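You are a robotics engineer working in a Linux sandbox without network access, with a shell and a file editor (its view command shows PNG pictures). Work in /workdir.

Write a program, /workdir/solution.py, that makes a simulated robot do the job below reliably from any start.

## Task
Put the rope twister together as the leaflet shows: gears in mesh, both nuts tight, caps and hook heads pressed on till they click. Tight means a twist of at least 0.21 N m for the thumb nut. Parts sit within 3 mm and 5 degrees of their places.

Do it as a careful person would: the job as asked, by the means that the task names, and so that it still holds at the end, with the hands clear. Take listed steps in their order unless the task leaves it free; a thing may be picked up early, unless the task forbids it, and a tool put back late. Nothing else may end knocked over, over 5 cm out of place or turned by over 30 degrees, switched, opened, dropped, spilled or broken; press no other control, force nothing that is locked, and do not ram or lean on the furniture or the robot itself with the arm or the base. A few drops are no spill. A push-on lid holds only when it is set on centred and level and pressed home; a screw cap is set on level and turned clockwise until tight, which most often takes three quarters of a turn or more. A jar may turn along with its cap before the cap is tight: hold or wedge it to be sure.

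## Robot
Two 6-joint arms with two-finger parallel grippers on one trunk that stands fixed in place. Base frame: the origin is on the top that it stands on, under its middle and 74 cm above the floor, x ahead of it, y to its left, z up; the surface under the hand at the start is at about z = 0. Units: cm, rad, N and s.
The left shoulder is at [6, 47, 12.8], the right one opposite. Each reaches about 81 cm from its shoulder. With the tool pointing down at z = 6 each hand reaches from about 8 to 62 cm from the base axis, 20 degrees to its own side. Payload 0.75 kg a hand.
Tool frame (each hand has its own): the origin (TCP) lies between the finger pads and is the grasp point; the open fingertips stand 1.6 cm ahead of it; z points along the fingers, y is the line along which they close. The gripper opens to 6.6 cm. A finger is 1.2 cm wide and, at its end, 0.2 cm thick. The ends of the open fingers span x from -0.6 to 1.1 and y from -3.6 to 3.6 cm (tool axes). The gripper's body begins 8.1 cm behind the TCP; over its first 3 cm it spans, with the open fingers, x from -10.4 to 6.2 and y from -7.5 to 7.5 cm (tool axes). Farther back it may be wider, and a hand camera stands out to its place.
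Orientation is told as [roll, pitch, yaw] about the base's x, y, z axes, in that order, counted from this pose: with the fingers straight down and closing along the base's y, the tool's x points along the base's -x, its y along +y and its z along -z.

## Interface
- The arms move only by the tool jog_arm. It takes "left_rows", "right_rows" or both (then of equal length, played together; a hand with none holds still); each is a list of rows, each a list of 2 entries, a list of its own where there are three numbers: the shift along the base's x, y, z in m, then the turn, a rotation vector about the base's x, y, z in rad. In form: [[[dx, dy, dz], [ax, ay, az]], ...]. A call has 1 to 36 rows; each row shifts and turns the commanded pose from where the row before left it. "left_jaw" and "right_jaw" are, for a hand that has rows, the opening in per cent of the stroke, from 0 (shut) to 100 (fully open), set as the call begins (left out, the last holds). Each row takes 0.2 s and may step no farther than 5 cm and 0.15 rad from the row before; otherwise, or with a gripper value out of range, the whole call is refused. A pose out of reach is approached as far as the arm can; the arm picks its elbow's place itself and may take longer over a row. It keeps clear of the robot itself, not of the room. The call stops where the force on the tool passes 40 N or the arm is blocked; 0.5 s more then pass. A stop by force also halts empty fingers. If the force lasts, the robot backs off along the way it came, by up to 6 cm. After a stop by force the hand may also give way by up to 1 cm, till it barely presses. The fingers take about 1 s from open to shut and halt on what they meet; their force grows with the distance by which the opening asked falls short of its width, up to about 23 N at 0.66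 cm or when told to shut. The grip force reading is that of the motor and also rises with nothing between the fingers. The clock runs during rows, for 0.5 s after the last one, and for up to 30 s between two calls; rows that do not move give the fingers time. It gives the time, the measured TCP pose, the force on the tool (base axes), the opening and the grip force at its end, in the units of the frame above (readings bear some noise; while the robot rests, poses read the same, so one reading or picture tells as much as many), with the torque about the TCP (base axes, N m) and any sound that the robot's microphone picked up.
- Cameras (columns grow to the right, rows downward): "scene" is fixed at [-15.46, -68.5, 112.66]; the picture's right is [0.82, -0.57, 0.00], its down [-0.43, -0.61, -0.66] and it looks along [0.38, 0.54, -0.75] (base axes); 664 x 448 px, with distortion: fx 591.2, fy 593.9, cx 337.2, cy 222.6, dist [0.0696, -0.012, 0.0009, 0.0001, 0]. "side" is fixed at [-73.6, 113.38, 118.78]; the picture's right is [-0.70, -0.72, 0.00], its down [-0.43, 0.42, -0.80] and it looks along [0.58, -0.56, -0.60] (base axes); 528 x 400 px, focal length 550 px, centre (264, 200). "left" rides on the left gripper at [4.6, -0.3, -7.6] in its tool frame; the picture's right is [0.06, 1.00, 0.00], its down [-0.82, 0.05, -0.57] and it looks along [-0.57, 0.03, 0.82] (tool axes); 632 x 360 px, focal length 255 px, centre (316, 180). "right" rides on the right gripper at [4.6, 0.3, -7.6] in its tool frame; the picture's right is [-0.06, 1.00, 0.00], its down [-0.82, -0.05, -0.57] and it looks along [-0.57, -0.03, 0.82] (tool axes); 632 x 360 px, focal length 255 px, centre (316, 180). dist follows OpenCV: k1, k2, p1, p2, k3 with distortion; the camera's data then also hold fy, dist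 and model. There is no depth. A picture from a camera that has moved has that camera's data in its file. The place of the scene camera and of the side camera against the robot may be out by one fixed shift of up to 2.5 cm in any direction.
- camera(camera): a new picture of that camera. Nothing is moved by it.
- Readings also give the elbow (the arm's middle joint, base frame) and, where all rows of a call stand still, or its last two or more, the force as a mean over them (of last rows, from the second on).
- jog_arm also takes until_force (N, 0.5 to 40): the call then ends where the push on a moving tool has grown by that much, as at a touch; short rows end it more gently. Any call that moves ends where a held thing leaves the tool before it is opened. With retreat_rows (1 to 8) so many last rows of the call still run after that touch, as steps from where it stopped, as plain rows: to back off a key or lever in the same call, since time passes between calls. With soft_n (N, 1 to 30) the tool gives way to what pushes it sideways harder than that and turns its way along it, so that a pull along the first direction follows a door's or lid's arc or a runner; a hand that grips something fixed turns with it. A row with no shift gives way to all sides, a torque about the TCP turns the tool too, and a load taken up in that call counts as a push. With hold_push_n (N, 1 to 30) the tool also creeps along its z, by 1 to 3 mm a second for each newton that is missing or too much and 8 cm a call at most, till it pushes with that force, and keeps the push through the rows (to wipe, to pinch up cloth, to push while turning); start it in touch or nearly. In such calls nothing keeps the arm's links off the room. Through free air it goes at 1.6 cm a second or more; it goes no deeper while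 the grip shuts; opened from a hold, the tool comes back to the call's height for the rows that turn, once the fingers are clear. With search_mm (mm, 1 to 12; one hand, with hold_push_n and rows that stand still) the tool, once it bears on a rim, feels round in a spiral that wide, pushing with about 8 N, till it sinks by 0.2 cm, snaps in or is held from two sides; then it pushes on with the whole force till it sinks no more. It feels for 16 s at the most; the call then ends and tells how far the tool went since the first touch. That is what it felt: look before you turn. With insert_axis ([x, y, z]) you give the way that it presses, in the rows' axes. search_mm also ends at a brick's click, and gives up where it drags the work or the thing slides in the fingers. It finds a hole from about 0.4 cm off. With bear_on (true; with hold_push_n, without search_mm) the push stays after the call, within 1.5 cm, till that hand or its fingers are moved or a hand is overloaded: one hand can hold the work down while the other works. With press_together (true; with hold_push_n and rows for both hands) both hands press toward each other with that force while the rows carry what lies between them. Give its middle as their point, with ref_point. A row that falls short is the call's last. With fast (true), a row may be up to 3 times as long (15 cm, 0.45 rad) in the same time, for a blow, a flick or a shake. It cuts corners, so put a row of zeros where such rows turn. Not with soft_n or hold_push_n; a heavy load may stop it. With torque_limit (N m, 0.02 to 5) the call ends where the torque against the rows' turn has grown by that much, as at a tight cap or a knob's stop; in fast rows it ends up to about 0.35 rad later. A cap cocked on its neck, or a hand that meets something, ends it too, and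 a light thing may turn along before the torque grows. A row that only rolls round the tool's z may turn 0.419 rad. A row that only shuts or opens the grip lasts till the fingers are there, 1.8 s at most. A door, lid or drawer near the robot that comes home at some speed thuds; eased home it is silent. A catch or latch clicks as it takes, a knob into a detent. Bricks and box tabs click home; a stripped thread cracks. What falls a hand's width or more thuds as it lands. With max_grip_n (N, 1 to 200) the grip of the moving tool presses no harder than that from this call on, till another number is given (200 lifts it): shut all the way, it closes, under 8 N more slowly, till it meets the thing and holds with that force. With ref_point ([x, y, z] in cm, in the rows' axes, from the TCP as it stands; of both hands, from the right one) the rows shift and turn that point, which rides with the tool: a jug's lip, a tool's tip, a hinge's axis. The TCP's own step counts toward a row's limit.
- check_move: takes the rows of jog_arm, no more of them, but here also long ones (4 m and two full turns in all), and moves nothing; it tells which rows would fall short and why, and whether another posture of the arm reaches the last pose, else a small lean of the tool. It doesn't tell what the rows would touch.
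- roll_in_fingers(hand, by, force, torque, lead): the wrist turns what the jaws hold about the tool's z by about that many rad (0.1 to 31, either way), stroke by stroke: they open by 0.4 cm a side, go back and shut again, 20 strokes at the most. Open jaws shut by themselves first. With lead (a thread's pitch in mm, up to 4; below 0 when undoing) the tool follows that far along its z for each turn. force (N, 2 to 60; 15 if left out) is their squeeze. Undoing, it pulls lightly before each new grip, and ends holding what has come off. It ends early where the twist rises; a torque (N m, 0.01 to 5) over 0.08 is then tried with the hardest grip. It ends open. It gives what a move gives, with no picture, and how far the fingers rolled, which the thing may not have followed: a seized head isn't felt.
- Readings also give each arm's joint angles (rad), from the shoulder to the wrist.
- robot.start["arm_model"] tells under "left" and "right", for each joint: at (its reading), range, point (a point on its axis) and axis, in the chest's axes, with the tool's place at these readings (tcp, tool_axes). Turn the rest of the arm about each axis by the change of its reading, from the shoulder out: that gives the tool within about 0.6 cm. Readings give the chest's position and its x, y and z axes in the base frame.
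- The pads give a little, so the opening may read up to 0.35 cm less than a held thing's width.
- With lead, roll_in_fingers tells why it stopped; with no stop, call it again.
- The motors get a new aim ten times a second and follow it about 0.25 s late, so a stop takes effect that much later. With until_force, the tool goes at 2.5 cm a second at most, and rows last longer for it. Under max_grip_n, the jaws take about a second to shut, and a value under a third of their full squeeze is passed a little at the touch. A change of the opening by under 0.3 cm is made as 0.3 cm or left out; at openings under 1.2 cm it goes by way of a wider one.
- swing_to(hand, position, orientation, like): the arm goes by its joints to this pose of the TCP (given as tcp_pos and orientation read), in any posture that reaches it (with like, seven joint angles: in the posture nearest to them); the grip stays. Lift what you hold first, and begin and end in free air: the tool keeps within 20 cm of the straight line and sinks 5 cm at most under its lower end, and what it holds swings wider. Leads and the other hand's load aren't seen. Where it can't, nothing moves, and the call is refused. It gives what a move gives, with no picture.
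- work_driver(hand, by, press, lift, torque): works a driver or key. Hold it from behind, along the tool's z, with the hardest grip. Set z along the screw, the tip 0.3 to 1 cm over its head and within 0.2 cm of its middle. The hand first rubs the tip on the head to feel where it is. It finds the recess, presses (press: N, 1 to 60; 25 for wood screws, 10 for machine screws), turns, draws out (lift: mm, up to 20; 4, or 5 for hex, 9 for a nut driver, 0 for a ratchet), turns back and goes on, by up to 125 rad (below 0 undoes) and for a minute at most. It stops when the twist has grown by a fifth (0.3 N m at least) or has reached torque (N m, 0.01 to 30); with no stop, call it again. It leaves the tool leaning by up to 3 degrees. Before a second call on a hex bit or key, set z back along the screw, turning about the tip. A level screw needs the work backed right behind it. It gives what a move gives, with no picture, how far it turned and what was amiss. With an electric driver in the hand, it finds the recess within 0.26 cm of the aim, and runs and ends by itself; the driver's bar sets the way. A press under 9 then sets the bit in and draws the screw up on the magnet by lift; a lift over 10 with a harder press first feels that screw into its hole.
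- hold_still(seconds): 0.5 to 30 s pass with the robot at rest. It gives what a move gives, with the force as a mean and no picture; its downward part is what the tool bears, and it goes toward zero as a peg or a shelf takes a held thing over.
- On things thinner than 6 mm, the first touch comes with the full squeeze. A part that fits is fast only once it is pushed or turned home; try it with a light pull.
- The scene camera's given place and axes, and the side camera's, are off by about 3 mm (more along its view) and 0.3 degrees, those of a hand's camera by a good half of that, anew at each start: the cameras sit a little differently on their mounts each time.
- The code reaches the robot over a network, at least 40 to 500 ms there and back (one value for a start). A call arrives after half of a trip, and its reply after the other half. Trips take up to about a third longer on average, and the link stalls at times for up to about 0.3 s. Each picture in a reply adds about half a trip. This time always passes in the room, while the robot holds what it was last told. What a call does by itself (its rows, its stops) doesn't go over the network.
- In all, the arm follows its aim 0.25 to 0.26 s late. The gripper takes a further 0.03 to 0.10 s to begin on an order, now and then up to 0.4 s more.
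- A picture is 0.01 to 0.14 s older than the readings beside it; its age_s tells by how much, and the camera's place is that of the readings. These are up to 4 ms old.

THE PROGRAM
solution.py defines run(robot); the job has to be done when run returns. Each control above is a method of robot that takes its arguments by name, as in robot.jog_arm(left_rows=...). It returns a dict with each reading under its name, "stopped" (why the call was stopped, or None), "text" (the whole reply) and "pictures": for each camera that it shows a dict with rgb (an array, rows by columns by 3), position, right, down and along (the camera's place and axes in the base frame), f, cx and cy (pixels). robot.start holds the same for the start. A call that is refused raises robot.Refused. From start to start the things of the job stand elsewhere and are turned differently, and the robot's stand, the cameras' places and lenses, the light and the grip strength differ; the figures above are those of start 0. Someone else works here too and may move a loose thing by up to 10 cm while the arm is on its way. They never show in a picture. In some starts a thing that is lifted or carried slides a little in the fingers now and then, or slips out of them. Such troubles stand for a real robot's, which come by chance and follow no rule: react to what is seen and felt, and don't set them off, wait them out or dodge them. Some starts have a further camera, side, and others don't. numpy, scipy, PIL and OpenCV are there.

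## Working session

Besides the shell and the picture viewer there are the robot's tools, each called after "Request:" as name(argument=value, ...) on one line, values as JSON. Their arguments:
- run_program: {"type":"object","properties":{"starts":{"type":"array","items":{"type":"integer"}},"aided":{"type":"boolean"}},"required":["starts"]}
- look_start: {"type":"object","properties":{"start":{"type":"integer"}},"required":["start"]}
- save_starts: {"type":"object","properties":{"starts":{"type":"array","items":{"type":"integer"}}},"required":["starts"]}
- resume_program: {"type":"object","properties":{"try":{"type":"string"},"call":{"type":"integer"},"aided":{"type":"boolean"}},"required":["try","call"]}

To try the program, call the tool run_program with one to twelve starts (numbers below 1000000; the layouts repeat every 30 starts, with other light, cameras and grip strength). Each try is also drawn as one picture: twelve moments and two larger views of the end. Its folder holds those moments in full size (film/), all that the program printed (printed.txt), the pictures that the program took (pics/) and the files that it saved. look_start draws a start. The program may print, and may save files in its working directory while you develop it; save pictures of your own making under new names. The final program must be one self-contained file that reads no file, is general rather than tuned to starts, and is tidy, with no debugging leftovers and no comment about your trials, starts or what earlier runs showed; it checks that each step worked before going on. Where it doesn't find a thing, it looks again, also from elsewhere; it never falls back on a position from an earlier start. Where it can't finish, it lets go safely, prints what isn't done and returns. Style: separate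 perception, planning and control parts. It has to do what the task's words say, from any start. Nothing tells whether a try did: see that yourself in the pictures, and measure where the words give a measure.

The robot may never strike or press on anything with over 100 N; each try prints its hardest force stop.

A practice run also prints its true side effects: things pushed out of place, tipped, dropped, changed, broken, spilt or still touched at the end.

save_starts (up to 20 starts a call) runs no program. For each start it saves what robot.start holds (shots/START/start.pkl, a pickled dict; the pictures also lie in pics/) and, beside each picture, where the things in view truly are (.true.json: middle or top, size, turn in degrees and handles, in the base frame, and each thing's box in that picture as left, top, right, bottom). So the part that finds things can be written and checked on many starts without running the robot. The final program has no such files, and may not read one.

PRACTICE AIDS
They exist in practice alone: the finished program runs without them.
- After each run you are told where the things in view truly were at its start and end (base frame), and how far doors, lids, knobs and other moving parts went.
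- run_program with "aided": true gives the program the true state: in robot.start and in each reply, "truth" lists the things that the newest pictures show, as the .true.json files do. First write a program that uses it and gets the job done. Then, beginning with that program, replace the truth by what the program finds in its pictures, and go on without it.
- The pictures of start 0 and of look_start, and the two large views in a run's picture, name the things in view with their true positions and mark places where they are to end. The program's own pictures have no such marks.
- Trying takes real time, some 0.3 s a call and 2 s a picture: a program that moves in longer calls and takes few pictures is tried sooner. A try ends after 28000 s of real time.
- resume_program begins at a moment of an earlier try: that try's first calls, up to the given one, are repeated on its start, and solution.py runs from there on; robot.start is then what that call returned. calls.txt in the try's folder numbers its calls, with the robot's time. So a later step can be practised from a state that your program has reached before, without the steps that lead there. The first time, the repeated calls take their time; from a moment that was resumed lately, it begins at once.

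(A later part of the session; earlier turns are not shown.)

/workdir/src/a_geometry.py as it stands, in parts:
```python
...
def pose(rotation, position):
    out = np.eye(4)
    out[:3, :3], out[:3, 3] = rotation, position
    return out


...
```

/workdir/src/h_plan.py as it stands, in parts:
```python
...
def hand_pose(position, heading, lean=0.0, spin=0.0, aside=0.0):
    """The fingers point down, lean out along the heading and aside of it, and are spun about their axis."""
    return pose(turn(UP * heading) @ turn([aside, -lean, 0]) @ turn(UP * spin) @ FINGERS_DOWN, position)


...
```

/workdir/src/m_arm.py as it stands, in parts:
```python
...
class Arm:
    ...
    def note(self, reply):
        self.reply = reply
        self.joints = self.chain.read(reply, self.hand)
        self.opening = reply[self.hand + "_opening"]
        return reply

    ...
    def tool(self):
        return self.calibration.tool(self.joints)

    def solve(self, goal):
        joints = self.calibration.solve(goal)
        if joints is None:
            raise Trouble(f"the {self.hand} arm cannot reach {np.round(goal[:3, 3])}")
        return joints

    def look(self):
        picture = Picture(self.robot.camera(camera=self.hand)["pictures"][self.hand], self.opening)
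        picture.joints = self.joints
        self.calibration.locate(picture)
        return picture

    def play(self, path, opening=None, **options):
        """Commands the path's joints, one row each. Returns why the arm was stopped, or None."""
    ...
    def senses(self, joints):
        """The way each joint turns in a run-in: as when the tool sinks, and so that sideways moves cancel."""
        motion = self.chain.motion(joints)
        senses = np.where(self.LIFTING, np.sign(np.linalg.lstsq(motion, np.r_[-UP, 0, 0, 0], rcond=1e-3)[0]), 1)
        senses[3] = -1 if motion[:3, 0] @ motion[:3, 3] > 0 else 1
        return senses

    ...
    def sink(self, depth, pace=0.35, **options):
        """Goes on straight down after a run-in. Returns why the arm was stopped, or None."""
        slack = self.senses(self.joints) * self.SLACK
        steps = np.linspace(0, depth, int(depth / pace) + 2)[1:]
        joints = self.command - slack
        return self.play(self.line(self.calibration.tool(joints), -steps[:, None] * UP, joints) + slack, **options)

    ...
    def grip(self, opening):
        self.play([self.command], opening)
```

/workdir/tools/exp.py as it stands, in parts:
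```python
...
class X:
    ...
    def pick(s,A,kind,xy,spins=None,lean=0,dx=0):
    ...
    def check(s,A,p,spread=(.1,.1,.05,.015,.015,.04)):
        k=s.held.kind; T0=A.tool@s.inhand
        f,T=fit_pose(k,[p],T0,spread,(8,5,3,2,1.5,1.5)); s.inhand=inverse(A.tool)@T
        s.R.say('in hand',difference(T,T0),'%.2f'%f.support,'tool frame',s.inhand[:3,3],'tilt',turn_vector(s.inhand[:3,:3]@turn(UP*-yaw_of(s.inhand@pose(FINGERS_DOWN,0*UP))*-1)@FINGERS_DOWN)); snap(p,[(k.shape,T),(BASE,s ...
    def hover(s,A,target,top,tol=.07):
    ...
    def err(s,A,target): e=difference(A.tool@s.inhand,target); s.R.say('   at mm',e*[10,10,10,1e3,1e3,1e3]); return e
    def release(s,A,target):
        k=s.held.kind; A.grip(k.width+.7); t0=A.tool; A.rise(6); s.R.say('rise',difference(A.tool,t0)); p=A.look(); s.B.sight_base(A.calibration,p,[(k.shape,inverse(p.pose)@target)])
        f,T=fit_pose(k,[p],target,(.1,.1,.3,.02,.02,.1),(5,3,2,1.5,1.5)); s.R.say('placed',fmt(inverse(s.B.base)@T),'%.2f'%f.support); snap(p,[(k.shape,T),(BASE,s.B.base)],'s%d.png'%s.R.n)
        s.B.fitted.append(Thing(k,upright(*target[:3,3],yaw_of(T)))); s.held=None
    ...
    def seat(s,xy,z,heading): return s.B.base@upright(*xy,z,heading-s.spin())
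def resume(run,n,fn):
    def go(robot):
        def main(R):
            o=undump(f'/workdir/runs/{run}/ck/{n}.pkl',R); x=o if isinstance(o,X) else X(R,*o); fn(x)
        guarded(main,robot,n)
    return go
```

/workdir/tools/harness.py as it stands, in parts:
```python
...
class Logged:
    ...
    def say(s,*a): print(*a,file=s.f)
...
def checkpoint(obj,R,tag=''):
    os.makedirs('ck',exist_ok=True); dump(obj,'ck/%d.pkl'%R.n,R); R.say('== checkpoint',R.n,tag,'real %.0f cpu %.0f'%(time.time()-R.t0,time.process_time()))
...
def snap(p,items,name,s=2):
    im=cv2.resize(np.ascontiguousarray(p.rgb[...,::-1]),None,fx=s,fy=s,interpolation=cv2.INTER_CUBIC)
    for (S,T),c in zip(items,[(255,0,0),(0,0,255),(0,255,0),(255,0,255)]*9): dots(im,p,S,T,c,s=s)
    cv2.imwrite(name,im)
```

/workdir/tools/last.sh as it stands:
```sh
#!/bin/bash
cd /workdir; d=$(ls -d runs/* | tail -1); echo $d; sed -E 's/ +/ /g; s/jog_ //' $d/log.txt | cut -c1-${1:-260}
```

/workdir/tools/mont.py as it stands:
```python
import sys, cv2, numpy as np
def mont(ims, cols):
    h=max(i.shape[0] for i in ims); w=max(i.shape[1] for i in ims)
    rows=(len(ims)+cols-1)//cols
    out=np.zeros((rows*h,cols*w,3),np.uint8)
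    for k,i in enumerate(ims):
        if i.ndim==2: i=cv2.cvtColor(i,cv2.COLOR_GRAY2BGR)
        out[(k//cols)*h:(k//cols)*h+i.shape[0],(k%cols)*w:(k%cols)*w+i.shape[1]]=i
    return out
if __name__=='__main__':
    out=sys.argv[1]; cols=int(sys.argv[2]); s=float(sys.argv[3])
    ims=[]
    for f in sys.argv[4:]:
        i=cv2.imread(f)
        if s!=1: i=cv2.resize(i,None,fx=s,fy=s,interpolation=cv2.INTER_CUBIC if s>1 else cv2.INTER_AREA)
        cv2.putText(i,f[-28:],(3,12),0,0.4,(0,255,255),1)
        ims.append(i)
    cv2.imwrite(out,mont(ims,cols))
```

```bash
cd /workdir && tools/last.sh 520 | tail -24; d=$(ls -d runs/* | tail -1); python tools/mont.py tmp/m.png 3 0.5 $(ls -v $d/s*.png | tail -6)
```

```text
err mm [ 0.887 -0.082 0.013 0.87 -3.794 0.367]
# 346 t564 l 12 [-0.08 0.01 0. ] -> [38.89, 17.07, 7.73] F [1.9, -0.6, 2.0] op 2.81 
sight True [-0.005 0.006 0.016 0.075 0.044 0.066]
err mm [ 0.114 -0.161 0.68 -2.984 1.894 0.175]
== checkpoint 347 real 18 cpu 2
# 348 t565 l 4 [-0.02 0.01 -1.2 ] -> [38.86, 17.07, 6.8] F [2.0, -1.4, 14.1] op 2.81 
 at mm [-0.068 -0.112 6.525 -3.525 0.642 -0.386]
in hand [ 0.037 -0.062 -0.008 -0.012 -0.011 0.047] 0.82 tool frame [0.06 0.02 2. ] tilt [-0.017 -0.035 -0. ]
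# 350 t568 l 7 [0 0 0] {'hold_push_n': 4, 'torque_limit': 0.15} -> [38.68, 17.11, 6.72] F [-4.9, 4.1, 12.7] op 2.81 
 at mm [ -0.731 -0.126 5.613 1.54 20.777 -988.36 ]
[-0.14, -0.11, 0.08]
# 351 t570 l 7 [0 0 0] {'hold_push_n': 4, 'torque_limit': 0.15} -> [38.73, 17.25, 6.51] F [0.6, -0.2, 8.3] op 2.81 
 at mm [ 0.2 1.01 3.507 24.414 81.209 -2040.581]
[0.01, 0.22, 0.04]
# 352 t571 l 7 [0 0 0] {'hold_push_n': 4, 'torque_limit': 0.15} -> [38.81, 17.2, 6.36] F [4.9, -2.9, 9.5] op 2.74 left hand out of reach, approached as far as the arm can: row 3 (row 3: joint 6 at its end (1 is at the shoulder); short by 0.0 cm and 0.07 rad)
 at mm [ 1.093 0.262 2.072 36.804 99.515 -2410.396]
[0.04, 0.25, 0.06]
# 353 t637 roll l 0 {'by': 6.28, 'lead': 1.25, 'torque': 0.25} -> [38.7, 17.3, 6.58] F [-3.9, 3.0, -2.6] op 6.41 fingers rolled: 5.725 | strokes: 6
 at mm [ -0.233 1.634 4.234 23.924 82.927 -2016.668]
# 355 t674 roll l 0 {'by': 6.28, 'lead': 1.25, 'torque': 0.25} -> [38.78, 17.14, 6.63] F [3.6, -2.1, 1.6] op 4.4 fingers rolled: 6.283 | strokes: 4
 at mm [ 0.791 -0.028 4.707 28.146 79.782 -2049.88 ]
# 357 t703 roll l 0 {'by': 6.28, 'lead': 1.25, 'torque': 0.25} -> [38.61, 17.18, 6.5] F [0.0, -0.9, -0.8] op 4.4 fingers rolled: 6.283 | strokes: 3
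 at mm [ -1.114 0.315 3.383 23.008 82.775 -2037.697]
real 83 cpu 2
```

View /workdir/tmp/m.png

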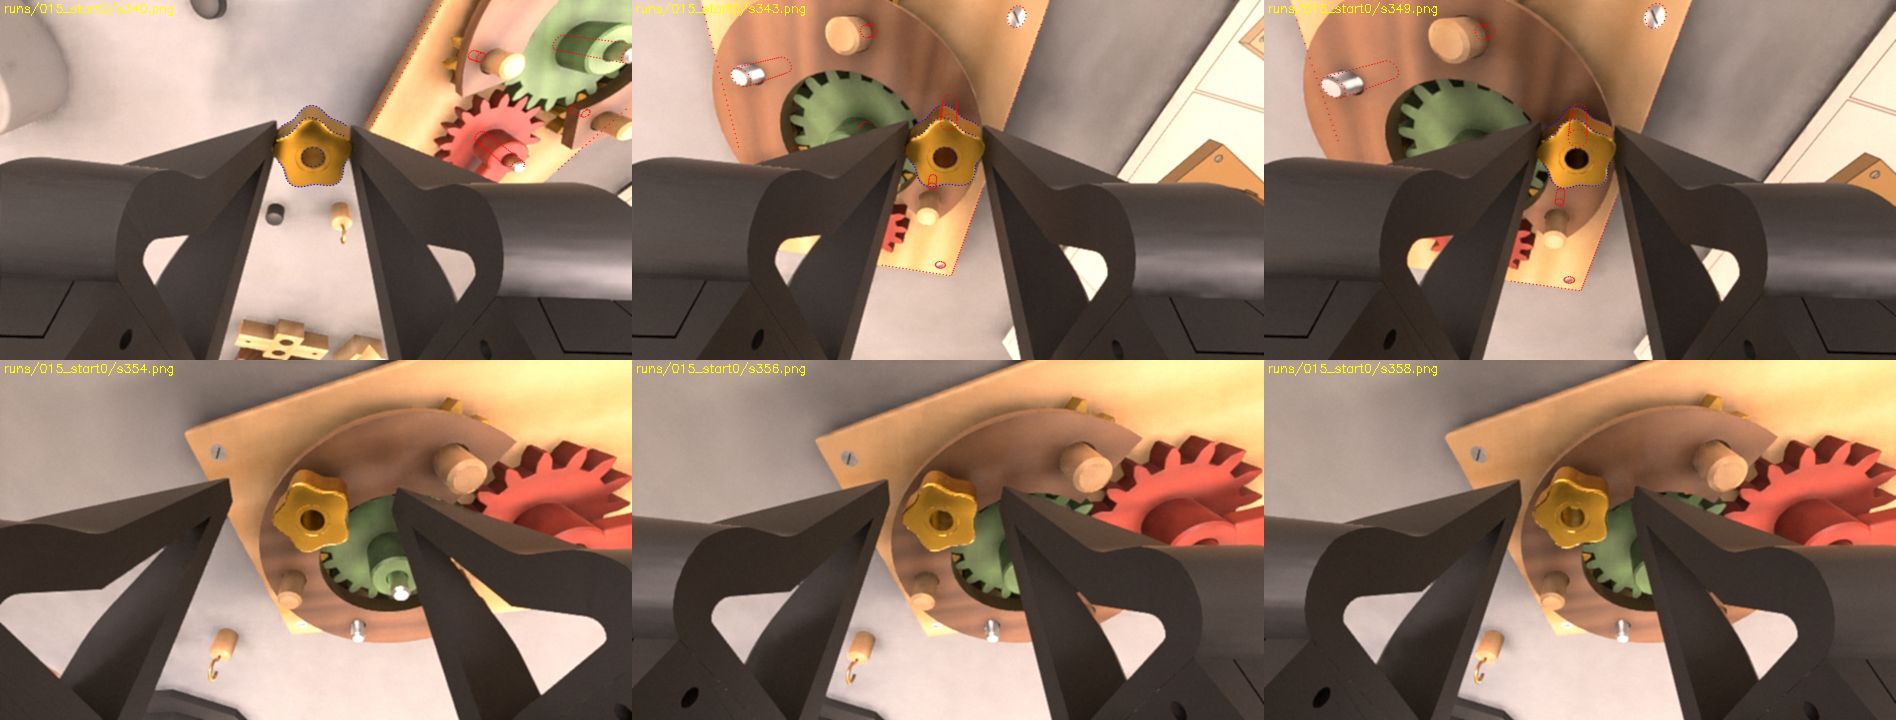

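```bash
cd /workdir && cat > solution.py <<'E'
import sys; sys.path.insert(0,'/workdir/tools')
from exp import *
def main(x):
    L,Q,B,R=x.L,x.Q,x.B,x.R
    c=STUDS[0]; T=x.seat(c,2.3,np.arctan2(c[1],c[0])+np.pi+1.2)
    L.sink(1.0); x.err(L,T)
    for i in range(3):
        L.note(R.roll_in_fingers(hand='left',by=20,lead=1.25,torque=.3)); x.err(L,T); R.say(L.reply['left_moment'],L.joints); snap(L.look(),[],'s%d.png'%R.n)
        if 'rolled: 20' not in L.reply['text']: break
    L.command=L.joints; x.release(L,T); checkpoint(x,R)
    x.pick(L,CAP,(13,8)); T=x.seat((0,0),3.5,0.7)
    x.hover(L,T,.9); checkpoint(x,R)
    for i in range(6): L.sink(.7); x.err(L,T)
    x.check(L,L.look()); x.release(L,T); checkpoint(x,R)
run=resume('015_start0',347,main)
E
```

```text
(no output)
```

Request:
resume_program(try="015_start0", call=347, aided=true)

```text
start 0: the program ran to its end; ended at 649 s after 32 calls; force stops 1, the hardest at 45 N; side effects: none; picture: runs/016_start0/film.png
truly, at the start (base frame, cm): centre gear middle [43.3, 28.7, 1.7], turned -22.0 degrees; crank gear middle [15.3, -5.4, 3.2], turned 108.0 degrees; horseshoe plate middle [41.5, 44.6, 0.5], turned 70.0 degrees; small gear middle [14.5, 14.4, 2.0], turned -165.0 degrees; small gear middle [50.2, -22.9, 2.0], turned 91.0 degrees; small gear middle [47.1, -14.8, 2.0], turned -169.0 degrees; plate spacer middle [14.9, 22.3, 0.7], turned 126.0 degrees; plate spacer middle [22.6, 12.3, 0.7], turned -148.0 degrees; hook head middle [27.5, 36.1, 2.1], turned 37.0 degrees; hook head middle [28.6, -4.0, 2.1], turned 110.0 degrees; hook head middle [25.3, 30.3, 2.1], turned -17.0 degrees; thumb nut middle [21.5, 6.9, 0.9], turned -101.0 degrees; axle cap middle [16.9,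 -16.6, 0.8], turned 61.0 degrees; thumb nut middle [39.8, -10.7, 0.9], turned 122.0 degrees; axle cap middle [42.1, -18.8, 0.8], turned -101.0 degrees; rope twister leaflet middle [61.5, 10.7, 13.3], turned -90.0 degrees
truly, at the end (base frame, cm): centre gear middle [34.5, 14.7, 3.5], turned -44.0 degrees; crank gear middle [34.5, 7.6, 5.0], turned -86.0 degrees; horseshoe plate middle [34.5, 15.7, 3.6], turned -91.0 degrees; small gear middle [30.0, 12.2, 3.8], turned -139.0 degrees; small gear middle [39.0, 12.1, 3.8], turned 161.0 degrees; small gear middle [34.5, 19.9, 3.8], turned -80.0 degrees; hook head middle [27.5, 36.1, 2.1], turned 37.0 degrees; hook head middle [28.6, -4.0, 2.1], turned 110.0 degrees; hook head middle [25.3, 30.3, 2.1], turned -17.0 degrees; thumb nut middle [39.0, 17.3, 5.7], turned 152.0 degrees; axle cap middle [22.7, -6.5, 0.8], turned 57.0 degrees; thumb nut middle [32.8, -2.4, 0.9], turned 135.0 degrees; axle cap middle [34.5, 14.8, 6.1], turned -24.0 degrees; guide bridge middle [31.5, -30.8, 1.1], turned -90.0 degrees; rope twister leaflet middle [61.5, 10.7, 13.3], turned -90.0 degrees; grooved backer middle [44.5, -31.0, 1.5], turned -90.0 degrees
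```

```bash
cd /workdir && tools/last.sh 520 | grep -v '^sight T\|^near\|^both\| l 1[0-9] '; d=$(ls -d runs/* | tail -1); python tools/mont.py tmp/m.png 4 0.38 $(ls -v $d/s*.png | tail -8)
```

```text
runs/016_start0
# 348 t565 l 3 [-0.01 0.01 -1. ] -> [38.87, 17.11, 6.84] F [2.1, -0.3, 9.9] op 2.81 
 at mm [-0.038 0.328 6.88 -2.15 1.079 -0.29 ]
# 349 t610 roll l 0 {'by': 20, 'lead': 1.25, 'torque': 0.3} -> [38.91, 17.34, 5.78] F [-2.4, 6.4, 4.3] op 2.66 the grip shut on nothing fingers rolled: 1.92 | strokes: 2 | stopped: the grip shut on nothing
 at mm [ 0.572 3.483 -3.504 28.146 29.333 -404.168]
[-0.01, -0.09, 0.12] [ 0.727 0.43 1.548 0.015 1.222 -1.051]
# 351 t611 l 1 [0. 0. 0.] {'left_jaw': 51.52} -> [38.87, 17.34, 5.78] F [-2.7, 5.3, 1.5] op 3.43 
# 352 t614 l 7 [ 0.04 -0.03 7.11] -> [38.7, 16.99, 11.05] F [-0.2, 0.7, -5.0] op 3.43 
rise [-0.124 -0.401 5.242 0.005 0.018 -0.007]
placed [-2.65 4.65 2.87] yaw 112.1 tilt 1.6 0.42
== checkpoint 353 real 54 cpu 1
# 354 t616 l 9 [-25.84 -6.52 -1.38] {'left_jaw': 100.0} -> [13.24, 10.28, 10.82] F [2.8, -10.3, 0.6] op 6.59 
found axle cap [13.11 7.57 -0.26] yaw 0.0 tilt 0.0 0.81
# 356 t618 l 4 [ 0.4 -2.5 -4.56] {'left_jaw': 57.58} -> [13.55, 8.32, 7.12] F [-1.2, 7.6, 0.2] op 3.79 
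# 360 t626 l 4 [-0. 0.02 -2.17] -> [13.54, 7.89, 2.11] F [0.1, -1.1, 2.8] op 3.79 
miss [ 0.021 0.069 -0.039 -0.004 -0.002 -0.004]
# 362 t627 l 1 [0. 0. 0.] {'left_jaw': 0.0} -> [13.02, 7.87, 1.97] F [-2.4, -3.6, 10.0] op 1.68 
moved by grip [-0.52 -0.031 -0.132 0. 0.002 -0.005]
# 363 t629 l 7 [-0.47 -0.43 12.37] -> [12.94, 7.75, 12.5] F [0.2, -0.1, -6.0] op 1.67 
in hand [-0.529 -0.148 -0.167 0.07 0.014 -0. ] 0.98 tool frame [0.215 0.007 2.025] tilt [-0.003 0.066 0. ]
# 365 t632 l 8 [21.34 6.71 -1.2 ] -> [33.95, 14.43, 12.78] F [-5.6, 6.6, -1.2] op 1.67 
in hand [-0.013 0.011 0.022 0.002 0.006 -0. ] 0.91 tool frame [0.231 0.004 2.003] tilt [-0. 0.071 0. ]
err mm [-1.069 -1.597 9.577 -0.748 4.084 5.391]
err mm [ 0.081 0.343 0.09 1.158 -1.138 -6.653]
== checkpoint 369 real 77 cpu 2
# 370 t639 l 3 [-0.01 0.01 -0.7 ] -> [34.38, 14.6, 8.1] F [0.2, -0.4, 3.3] op 1.67 
 at mm [ 0.113 0.211 6.771 0.802 -1.467 -7.053]
# 371 t640 l 3 [-0.01 0.01 -0.7 ] -> [34.44, 14.5, 7.59] F [2.4, -1.8, 4.9] op 1.67 
 at mm [ 0.836 -0.821 1.72 -3.988 -5.571 -8.245]
# 372 t642 l 3 [-0.01 0.01 -0.7 ] -> [34.49, 14.46, 7.17] F [2.0, -1.9, 8.3] op 1.67 
 at mm [ 1.318 -1.246 -2.599 -6.898 -8.475 -8.474]
# 373 t643 l 3 [-0.01 0.01 -0.7 ] -> [34.5, 14.46, 7.03] F [-0.3, 2.1, 23.2] op 1.67 heard: snap
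 at mm [ 1.362 -1.29 -3.923 -9.186 -10.878 -8.68 ]
# 374 t644 l 3 [-0.01 0.01 -0.7 ] -> [34.49, 14.46, 7.02] F [-4.1, 4.6, 31.7] op 1.67 
 at mm [ 1.409 -1.51 -3.989 -16.295 -17.692 -9.031]
# 375 t646 l 3 [-0.01 0.01 -0.7 ] -> [34.51, 14.48, 7.05] F [-2.0, 1.9, -0.2] op 1.67 stopped in row 3 (left hand): the force on the tool passed its limit at 45 N (the readings are from after the stop); the commanded pose is now the measured one stops so far: 1, the hardest at 45 N | stopped in row 3 (left hand): the force on the tool passed its limit at 45 N (the readings are from after the stop); the commanded pose is now the measured one
 at mm [ 1.541 -1.277 -3.731 -20.096 -20.117 -7.362]
in hand [ 0.073 -0.035 -0.016 0.017 0.019 -0. ] 0.48 tool frame [0.158 0.036 2.026] tilt [0.003 0.097 0.001]
# 377 t647 l 1 [0. 0. 0.] {'left_jaw': 37.88} -> [34.53, 14.52, 7.09] F [-2.7, 3.1, -1.1] op 2.46 stops so far: 1, the hardest at 45 N
# 378 t649 l 7 [0.06 0. 7.14] -> [34.6, 14.57, 12.74] F [0.2, 0.3, -5.6] op 2.46 stops so far: 1, the hardest at 45 N
rise [ 0.11 -0.003 5.631 0.007 0.003 0.004]
placed [0.08 0.12 3.03] yaw 119.9 tilt 3.0 0.87
== checkpoint 379 real 93 cpu 2
real 93 cpu 2
```

View /workdir/tmp/m.png

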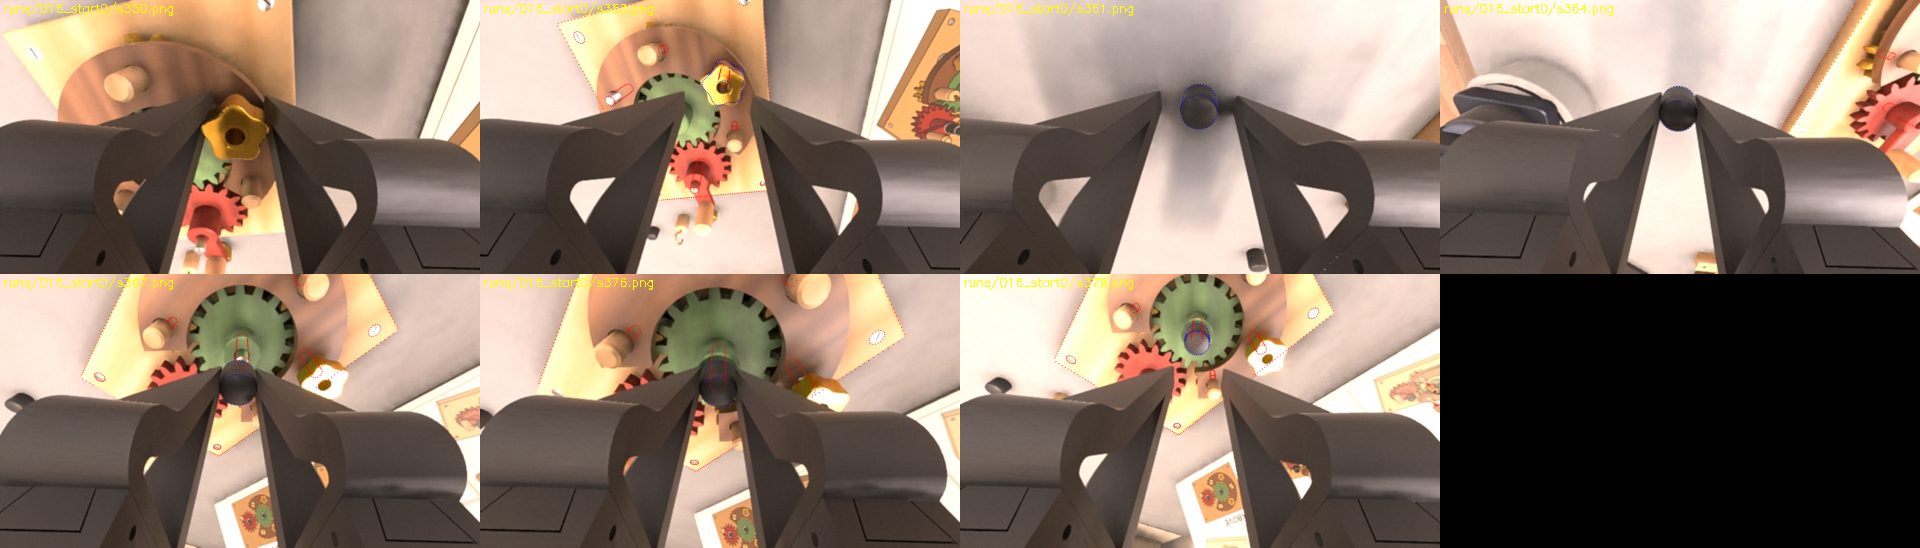

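```bash
cd /workdir
cat > solution.py <<'E'
import sys; sys.path.insert(0,'/workdir/tools')
from exp import *
def main(x):
    L,Q,B,R=x.L,x.Q,x.B,x.R
    c=STUDS[0]; T=x.seat(c,2.3,np.arctan2(c[1],c[0])+np.pi+1.2)
    L.sink(1.0); x.err(L,T)
    def roll(to,pace,**kw):
        n=int(abs(to-L.command[5])/pace)+1; c0=L.command.copy(); c1=c0.copy(); c1[5]=to
        st=L.play([c0+(c1-c0)*k/n for k in range(1,n+1)],**kw); R.say('   J6',L.joints[5].round(3),'M',L.reply['left_moment'],'G',L.reply['left_grasp_force'],(L.tool[:3,3]-T[:3,3])); return st
    L.command=L.command-L.senses(L.joints)*L.SLACK*.5
    for i in range(9):
        st=roll(-2.8,.4,torque_limit=.12)
        if st: break
        L.grip(3.7); roll(-2.8+2*np.pi*.8,.4)
        if i in(0,3): snap(L.look(),[],'s%d.png'%R.n)
        L.grip(0)
    checkpoint(x,R)
    for i in range(6): roll(L.command[5]-.04,.02)
    L.grip(3.7); x.release(L,T); checkpoint(x,R)
run=resume('015_start0',347,main)
E
```

```text
(no output)
```

Request:
resume_program(try="015_start0", call=347, aided=true)

```text
start 0: the program ran to its end; ended at 660 s after 49 calls; force stops 0; side effects: none; picture: runs/017_start0/film.png
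truly, at the start (base frame, cm): centre gear middle [43.3, 28.7, 1.7], turned -22.0 degrees; crank gear middle [15.3, -5.4, 3.2], turned 108.0 degrees; horseshoe plate middle [41.5, 44.6, 0.5], turned 70.0 degrees; small gear middle [14.5, 14.4, 2.0], turned -165.0 degrees; small gear middle [50.2, -22.9, 2.0], turned 91.0 degrees; small gear middle [47.1, -14.8, 2.0], turned -169.0 degrees; plate spacer middle [14.9, 22.3, 0.7], turned 126.0 degrees; plate spacer middle [22.6, 12.3, 0.7], turned -148.0 degrees; hook head middle [27.5, 36.1, 2.1], turned 37.0 degrees; hook head middle [28.6, -4.0, 2.1], turned 110.0 degrees; hook head middle [25.3, 30.3, 2.1], turned -17.0 degrees; thumb nut middle [21.5, 6.9, 0.9], turned -101.0 degrees; axle cap middle [16.9, -16.6, 0.8], turned 61.0 degrees; thumb nut middle [39.8, -10.7, 0.9], turned 122.0 degrees; axle cap middle [42.1, -18.8, 0.8], turned -101.0 degrees; rope twister leaflet middle [61.5, 10.7, 13.3], turned -90.0 degrees
truly, at the end (base frame, cm): centre gear middle [34.5, 14.7, 3.5], turned -107.0 degrees; crank gear middle [34.9, 7.8, 5.0], turned -16.0 degrees; horseshoe plate middle [34.4, 15.7, 3.6], turned -90.0 degrees; small gear middle [30.0, 12.1, 3.8], turned -6.0 degrees; small gear middle [39.0, 12.2, 3.8], turned -59.0 degrees; small gear middle [34.5, 20.0, 3.8], turned 57.0 degrees; hook head middle [27.5, 36.1, 2.1], turned 37.0 degrees; hook head middle [28.6, -4.0, 2.1], turned 110.0 degrees; hook head middle [25.3, 30.3, 2.1], turned -17.0 degrees; thumb nut middle [39.0, 17.3, 5.0], turned -97.0 degrees; axle cap middle [22.7, -6.5, 0.8], turned 57.0 degrees; thumb nut middle [32.8, -2.4, 0.9], turned 135.0 degrees; axle cap middle [13.9, 8.5, 0.8], turned -56.0 degrees; guide bridge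 middle [31.5, -30.8, 1.1], turned -90.0 degrees; rope twister leaflet middle [61.5, 10.7, 13.3], turned -90.0 degrees; grooved backer middle [44.5, -31.0, 1.5], turned -90.0 degrees
```

```bash
cd /workdir && tools/last.sh 320 | sed -E "s/\{'left_jaw': /{/; s/\[-?0\. -?0\. -?0\.\]//"
```

```text
runs/017_start0
# 348 t565 l 3 [-0.01 0.01 -1. ] -> [38.86, 17.11, 6.84] F [1.7, -0.5, 10.5] op 2.81 
 at mm [-0.114 0.318 6.88 -2.114 1.176 -0.327]
# 349 t567 l 6 [-0.02 0.01 0. ] {'torque_limit': 0.12} -> [38.73, 17.27, 6.78] F [-6.9, 7.4, 3.3] op 2.81 
 J6 -2.796 M [-0.07, -0.17, 0.05] G 22.9 [-0.11 0.049 2.567]
# 350 t568 l 1  {56.06} -> [38.66, 17.25, 6.35] F [-5.7, 5.7, -0.7] op 3.71 
# 351 t572 l 13 [ 0.01 0.01 -0. ] -> [38.56, 17.24, 6.27] F [-7.2, 5.6, -1.8] op 3.71 
 J6 2.219 M [-0.1, -0.16, -0.03] G 0.2 [-0.255 0.005 2.088]
# 353 t573 l 1  {0.0} -> [38.84, 17.26, 6.33] F [-4.0, 5.6, 0.4] op 2.74 
# 354 t577 l 13 [-0.01 -0.01 0. ] {'torque_limit': 0.12} -> [38.81, 17.26, 6.15] F [-3.7, 4.3, -0.3] op 2.74 
 J6 -2.794 M [-0.12, -0.25, 0.09] G 23.5 [-0.029 0.041 1.937]
# 355 t578 l 1  {56.06} -> [38.7, 17.2, 6.17] F [-5.4, 4.8, -0.8] op 3.74 
# 356 t581 l 13 [ 0.01 0.01 -0. ] -> [38.49, 17.13, 6.29] F [-7.5, 6.2, -0.9] op 3.74 
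 J6 2.217 M [-0.06, -0.14, 0.01] G 0.1 [-0.332 -0.103 2.089]
# 357 t582 l 1  {0.0} -> [38.86, 17.3, 6.28] F [-2.8, 3.8, -0.4] op 2.74 
# 358 t586 l 13 [-0.01 -0.01 0. ] {'torque_limit': 0.12} -> [38.77, 17.26, 6.11] F [-1.9, 3.7, -1.5] op 2.74 
 J6 -2.797 M [-0.11, -0.25, 0.04] G 22.7 [-0.063 0.051 1.902]
# 359 t587 l 1  {56.06} -> [38.65, 17.24, 6.15] F [-5.8, 4.6, -1.3] op 3.72 
# 360 t590 l 13 [ 0.01 0.01 -0. ] -> [38.49, 16.97, 6.21] F [-5.0, 4.0, -0.9] op 3.72 
 J6 2.222 M [-0.11, -0.05, 0.03] G 0.1 [-0.316 -0.263 2.018]
# 361 t591 l 1  {0.0} -> [38.84, 17.17, 6.3] F [-2.9, 3.3, -0.9] op 2.79 
# 362 t596 l 13 [-0.01 -0.01 0. ] {'torque_limit': 0.12} -> [38.9, 17.22, 6.07] F [-2.5, 3.2, -1.3] op 2.74 
 J6 -2.79 M [-0.12, -0.27, -0.03] G 23.0 [0.057 0.008 1.868]
# 363 t596 l 1  {56.06} -> [38.75, 17.22, 6.09] F [-1.2, 1.6, 0.0] op 3.74 
# 364 t600 l 13 [ 0.01 0.01 -0. ] -> [38.37, 16.75, 6.26] F [-3.5, 3.8, 0.4] op 3.74 
 J6 2.213 M [-0.16, -0.08, 0.04] G 0.1 [-0.431 -0.49 2.064]
# 366 t601 l 1  {0.0} -> [38.85, 17.13, 6.25] F [-0.9, 1.5, 0.5] op 2.81 
# 367 t605 l 13 [-0.01 -0.01 0. ] {'torque_limit': 0.12} -> [38.71, 17.29, 6.05] F [-2.2, 4.6, 1.0] op 2.74 
 J6 -2.794 M [-0.17, -0.13, 0.08] G 23.4 [-0.125 0.067 1.846]
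# 368 t606 l 1  {56.06} -> [38.55, 17.31, 6.07] F [-5.8, 5.3, -0.8] op 3.75 
# 369 t610 l 13 [ 0.01 0.01 -0. ] -> [38.52, 17.15, 6.27] F [-7.3, 5.6, -0.5] op 3.75 
 J6 2.222 M [-0.11, -0.08, -0.03] G 0.0 [-0.299 -0.079 2.075]
# 370 t611 l 1  {0.0} -> [38.84, 17.28, 6.3] F [-4.4, 5.7, -0.9] op 2.77 
# 371 t614 l 13 [-0.01 -0.01 0. ] {'torque_limit': 0.12} -> [38.78, 17.25, 6.11] F [-4.6, 4.9, 0.1] op 2.74 
 J6 -2.796 M [-0.14, -0.27, 0.05] G 22.2 [-0.056 0.034 1.902]
# 372 t615 l 1  {56.06} -> [38.68, 17.27, 6.13] F [-1.7, 1.9, 0.0] op 3.74 
# 373 t618 l 13 [ 0.01 0.01 -0. ] -> [38.41, 17.1, 6.21] F [-6.8, 6.2, -1.0] op 3.74 
 J6 2.218 M [-0.18, -0.09, 0.06] G 0.1 [-0.405 -0.127 2.013]
# 374 t619 l 1  {0.0} -> [38.87, 17.35, 6.24] F [-2.6, 3.5, 0.4] op 2.79 
# 375 t623 l 13 [-0.01 -0.01 0. ] {'torque_limit': 0.12} -> [38.64, 17.29, 6.08] F [-4.1, 4.5, -0.4] op 2.74 
 J6 -2.793 M [-0.06, -0.17, 0.09] G 23.4 [-0.197 0.074 1.869]
# 376 t624 l 1  {56.06} -> [38.61, 17.23, 6.07] F [-1.8, 1.8, -0.4] op 3.75 
# 377 t628 l 13 [ 0.01 0.01 -0. ] -> [38.46, 17.1, 6.23] F [-6.8, 5.7, -1.3] op 3.75 
 J6 2.218 M [-0.11, -0.17, -0.04] G 0.1 [-0.352 -0.131 2.032]
# 378 t629 l 1  {0.0} -> [38.85, 17.23, 6.29] F [-1.7, 3.9, 1.2] op 2.81 
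# 379 t633 l 13 [-0.01 -0.01 0. ] {'torque_limit': 0.12} -> [38.68, 17.26, 6.12] F [-5.0, 6.6, -0.7] op 2.76 
 J6 -2.796 M [-0.23, -0.18, 0.07] G 22.6 [-0.142 0.036 1.911]
# 380 t634 l 1  {56.06} -> [38.64, 17.21, 6.12] F [-0.3, 2.4, -1.0] op 3.75 
# 381 t637 l 13 [ 0.01 0.01 -0. ] -> [38.43, 17.05, 6.24] F [-6.5, 6.0, -1.9] op 3.77 
 J6 2.218 M [-0.2, -0.14, 0.01] G 0.4 [-0.382 -0.181 2.045]
# 382 t638 l 1  {0.0} -> [38.85, 17.32, 6.23] F [-2.7, 4.7, 0.7] op 2.76 
# 383 t642 l 13 [-0.01 -0.01 0. ] {'torque_limit': 0.12} -> [38.7, 17.27, 6.12] F [-3.4, 4.7, 0.3] op 2.74 
 J6 -2.796 M [-0.18, -0.21, 0.05] G 22.9 [-0.137 0.055 1.909]
# 384 t643 l 1  {56.06} -> [38.63, 17.3, 6.24] F [-6.8, 6.2, -1.4] op 3.75 
# 385 t646 l 13 [ 0.01 0.01 -0. ] -> [36.48, 15.88, 6.04] F [1.9, 0.1, 1.5] op 3.91 stopped in row 13 (left hand): the arm was blocked (hand on something outside); the commanded pose is now the measured one stops so far: 1 | stopped in row 13 (left hand): the arm was blocked (hand on something outside); the commanded p
 J6 1.99 M [-0.04, -0.12, -0.15] G 3.2 [-2.28 -1.399 1.814]
# 386 t648 l 1  {0.0} -> [36.3, 15.93, 5.99] F [0.0, -0.1, 0.1] op 0.0 stops so far: 1
== checkpoint 386 real 99 cpu 1
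# 387 t649 l 3 [ 0. 0. -0.] -> [36.33, 15.91, 5.99] F [1.8, -2.6, 1.1] op 0.0 stops so far: 1
 J6 1.965 M [0.18, 0.14, -0.03] G 17.7 [-2.43 -1.368 1.766]
# 388 t650 l 3 [ 0. 0. -0.] -> [36.35, 15.85, 5.98] F [2.8, -3.5, 1.0] op 0.0 stops so far: 1
 J6 1.916 M [0.16, 0.12, -0.03] G 18.1 [-2.413 -1.427 1.758]
# 389 t651 l 3 [ 0. 0. -0.] -> [36.3, 15.89, 5.99] F [-0.1, 0.5, 0.1] op 0.0 stops so far: 1
 J6 1.879 M [0.17, 0.09, -0.02] G 18.1 [-2.472 -1.386 1.767]
# 390 t653 l 3 [ 0. 0. -0.] -> [36.32, 15.9, 5.99] F [-0.7, 0.3, 0.7] op 0.0 stops so far: 1
 J6 1.841 M [0.16, 0.07, -0.02] G 18.2 [-2.449 -1.374 1.77 ]
# 391 t654 l 3 [ 0. 0. -0.] -> [36.3, 15.85, 6.0] F [-1.7, -0.4, 0.1] op 0.0 stops so far: 1
 J6 1.794 M [0.12, 0.1, -0.02] G 18.4 [-2.467 -1.426 1.775]
# 392 t655 l 3 [ 0. 0. -0.] -> [36.25, 15.89, 6.05] F [-6.5, 5.3, -1.3] op 0.0 stops so far: 1
 J6 1.754 M [-0.09, -0.19, -0.01] G 17.8 [-2.512 -1.393 1.826]
# 393 t656 l 1  {56.06} -> [36.31, 15.88, 6.08] F [-0.8, 0.1, 2.7] op 3.68 stops so far: 1
# 394 t658 l 1  {51.52} -> [36.33, 15.89, 6.09] F [-2.0, 2.0, -0.4] op 3.37 stops so far: 1
# 395 t660 l 7 [-0.08 -0.02 7.14] -> [36.24, 15.8, 11.71] F [-0.1, -0.5, -4.1] op 3.37 stops so far: 1
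rise [-0.058 -0.149 5.596 0.005 0.017 0.008]
placed [-2.66 4.57 2.32] yaw 135.5 tilt 1.9 0.91
== checkpoint 396 real 109 cpu 1
real 109 cpu 1
```

```bash
cd /workdir && ls runs/017_start0/film runs/017_start0/*.png; python tools/mont.py tmp/m.png 3 0.5 $(ls -v runs/017_start0/s*.png)
```

```text
runs/017_start0/film.png
runs/017_start0/s352.png
runs/017_start0/s365.png
runs/017_start0/s396.png

runs/017_start0/film:
00_564s.png
01_564s.png
02_595s.png
03_595s.png
04_595s.png
05_595s.png
06_628s.png
07_628s.png
08_628s.png
09_628s.png
10_660s.png
11_660s.png
```

View /workdir/runs/017_start0/film.png

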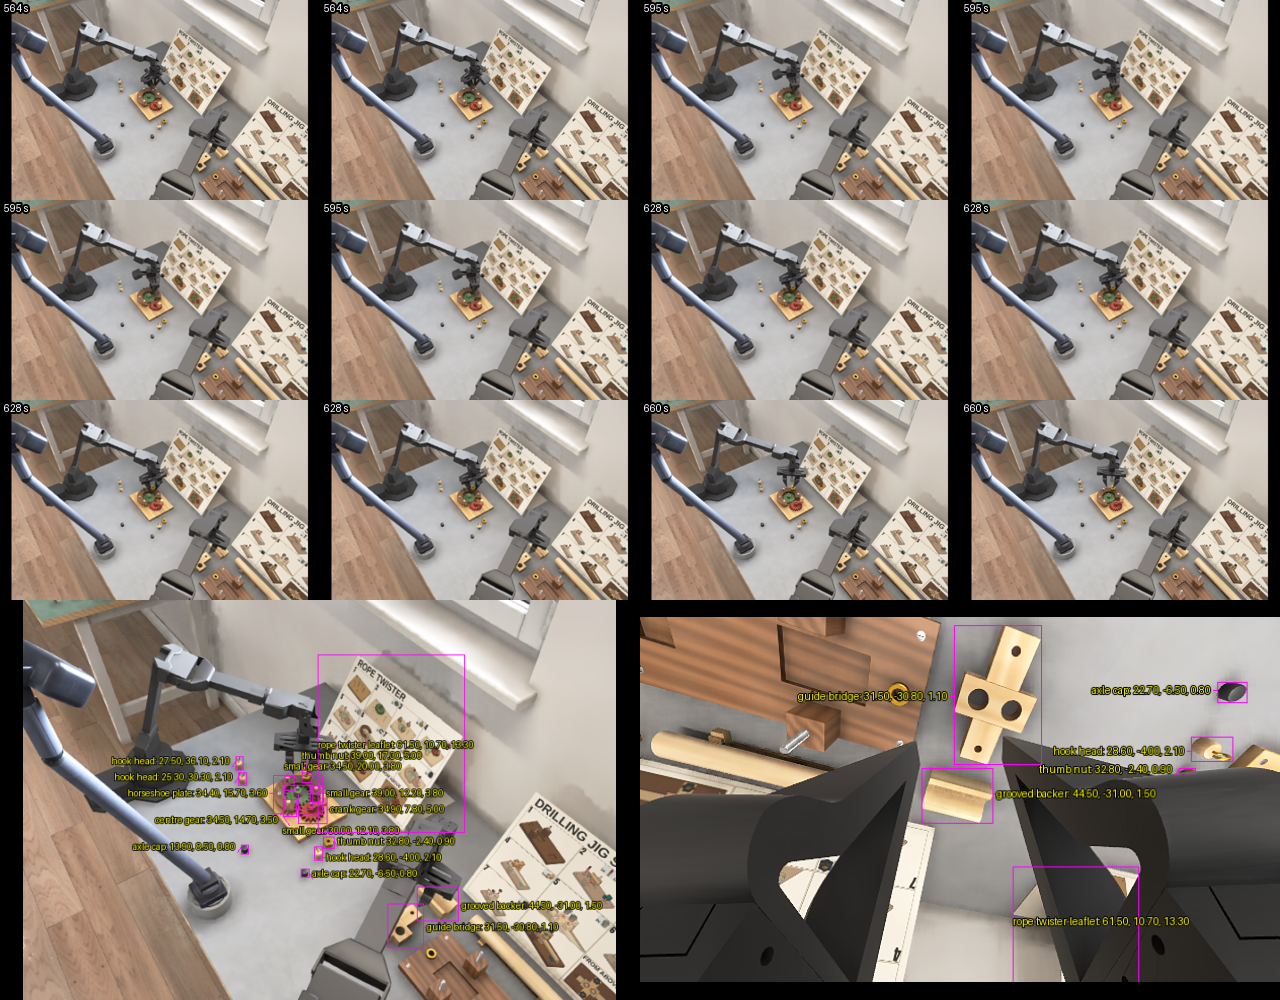

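View /workdir/tmp/m.png

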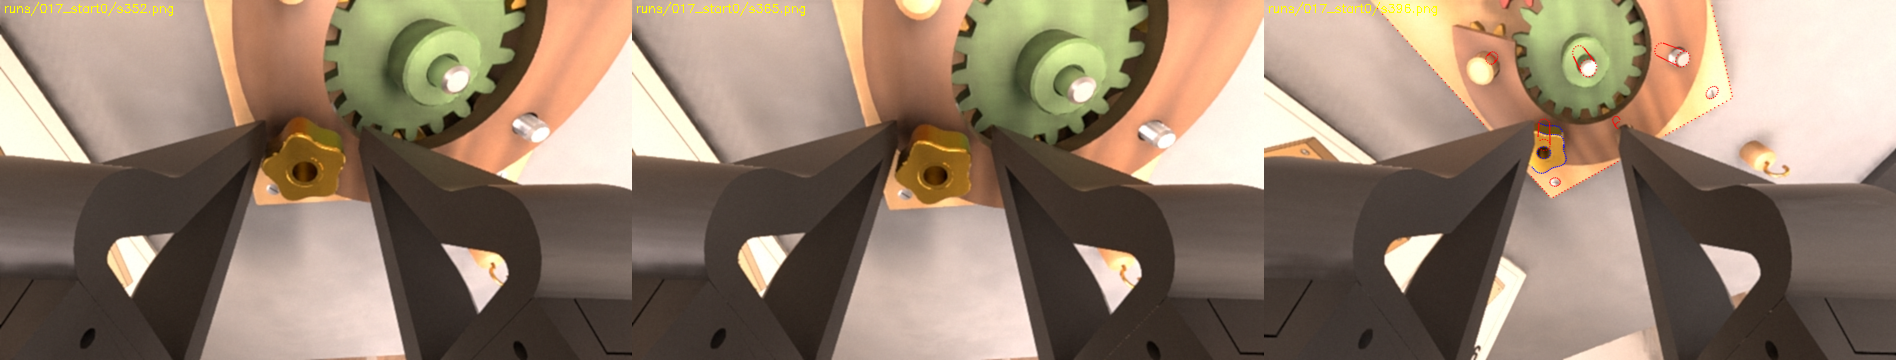

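```bash
cd /workdir && cat > solution.py <<'E'
import sys; sys.path.insert(0,'/workdir/tools')
from exp import *
def main(x):
    L,Q,B,R=x.L,x.Q,x.B,x.R
    c=STUDS[0]; T=x.seat(c,2.3,np.arctan2(c[1],c[0])+np.pi+1.2)
    L.sink(.8); x.err(L,T)
    def roll(to,pace,**kw):
        n=int(abs(to-L.command[5])/pace)+1; c0=L.command.copy(); c1=c0.copy(); c1[5]=to
        st=L.play([c0+(c1-c0)*k/n for k in range(1,n+1)],**kw); R.say('J6',L.joints[5].round(3),'M',L.reply['left_moment'][2],'F',L.reply['left_force'],'op',L.opening,(L.tool[:3,3]-T[:3,3]).round(2),((L.command-L.joints)*1e3).round(),st or ''); return st
    def tr():
        L.look(); R.say([(t['name'][:5],t['centre'][2],t['yaw']) for t in R.truth if t['name'] in('centre gear','thumb nut') and t['centre'][2]>2])
    L.command=L.joints
    for i in range(9):
        st=roll(-2.8,.3 if i<5 else .15,torque_limit=.12)
        if st: break
        L.grip(4.3); roll(2.85,.4)
        g=L.solve(pose(hand_pose(0*UP,0,0,0)[:3,:3],T[:3,3]+UP*(2.1+max(.6-.11*i,0)))); g[5]=L.joints[5]
        L.play([L.command+.7*(g-L.joints)]); tr()
        L.grip(0)
    checkpoint(x,R)
    for i in range(8): roll(L.command[5]-.03,.015)
    L.grip(4.3); x.release(L,T); checkpoint(x,R)
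run=resume('015_start0',347,main)
E
```

```text
(no output)
```

Request:
resume_program(try="015_start0", call=347, aided=true)

```text
start 0: the program ran to its end; ended at 678 s after 58 calls; force stops 0; side effects: none; picture: runs/018_start0/film.png
truly, at the start (base frame, cm): centre gear middle [43.3, 28.7, 1.7], turned -22.0 degrees; crank gear middle [15.3, -5.4, 3.2], turned 108.0 degrees; horseshoe plate middle [41.5, 44.6, 0.5], turned 70.0 degrees; small gear middle [14.5, 14.4, 2.0], turned -165.0 degrees; small gear middle [50.2, -22.9, 2.0], turned 91.0 degrees; small gear middle [47.1, -14.8, 2.0], turned -169.0 degrees; plate spacer middle [14.9, 22.3, 0.7], turned 126.0 degrees; plate spacer middle [22.6, 12.3, 0.7], turned -148.0 degrees; hook head middle [27.5, 36.1, 2.1], turned 37.0 degrees; hook head middle [28.6, -4.0, 2.1], turned 110.0 degrees; hook head middle [25.3, 30.3, 2.1], turned -17.0 degrees; thumb nut middle [21.5, 6.9, 0.9], turned -101.0 degrees; axle cap middle [16.9, -16.6, 0.8], turned 61.0 degrees; thumb nut middle [39.8, -10.7, 0.9], turned 122.0 degrees; axle cap middle [42.1, -18.8, 0.8], turned -101.0 degrees; rope twister leaflet middle [61.5, 10.7, 13.3], turned -90.0 degrees
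truly, at the end (base frame, cm): centre gear middle [34.5, 14.7, 3.5], turned -44.0 degrees; crank gear middle [34.5, 7.6, 5.0], turned -86.0 degrees; horseshoe plate middle [34.5, 15.7, 3.6], turned -90.0 degrees; small gear middle [30.0, 12.2, 3.8], turned -141.0 degrees; small gear middle [39.0, 12.2, 3.8], turned 159.0 degrees; small gear middle [34.5, 19.9, 3.8], turned -81.0 degrees; hook head middle [27.5, 36.1, 2.1], turned 37.0 degrees; hook head middle [28.6, -4.0, 2.1], turned 110.0 degrees; hook head middle [25.3, 30.3, 2.1], turned -17.0 degrees; thumb nut middle [39.0, 17.4, 5.0], turned -123.0 degrees; axle cap middle [22.7, -6.5, 0.8], turned 57.0 degrees; thumb nut middle [32.8, -2.4, 0.9], turned 135.0 degrees; axle cap middle [13.9, 8.5, 0.8], turned -56.0 degrees; guide bridge middle [31.5, -30.8, 1.1], turned -90.0 degrees; rope twister leaflet middle [61.5, 10.7, 13.3], turned -90.0 degrees; grooved backer middle [44.5, -31.0, 1.5], turned -90.0 degrees
```

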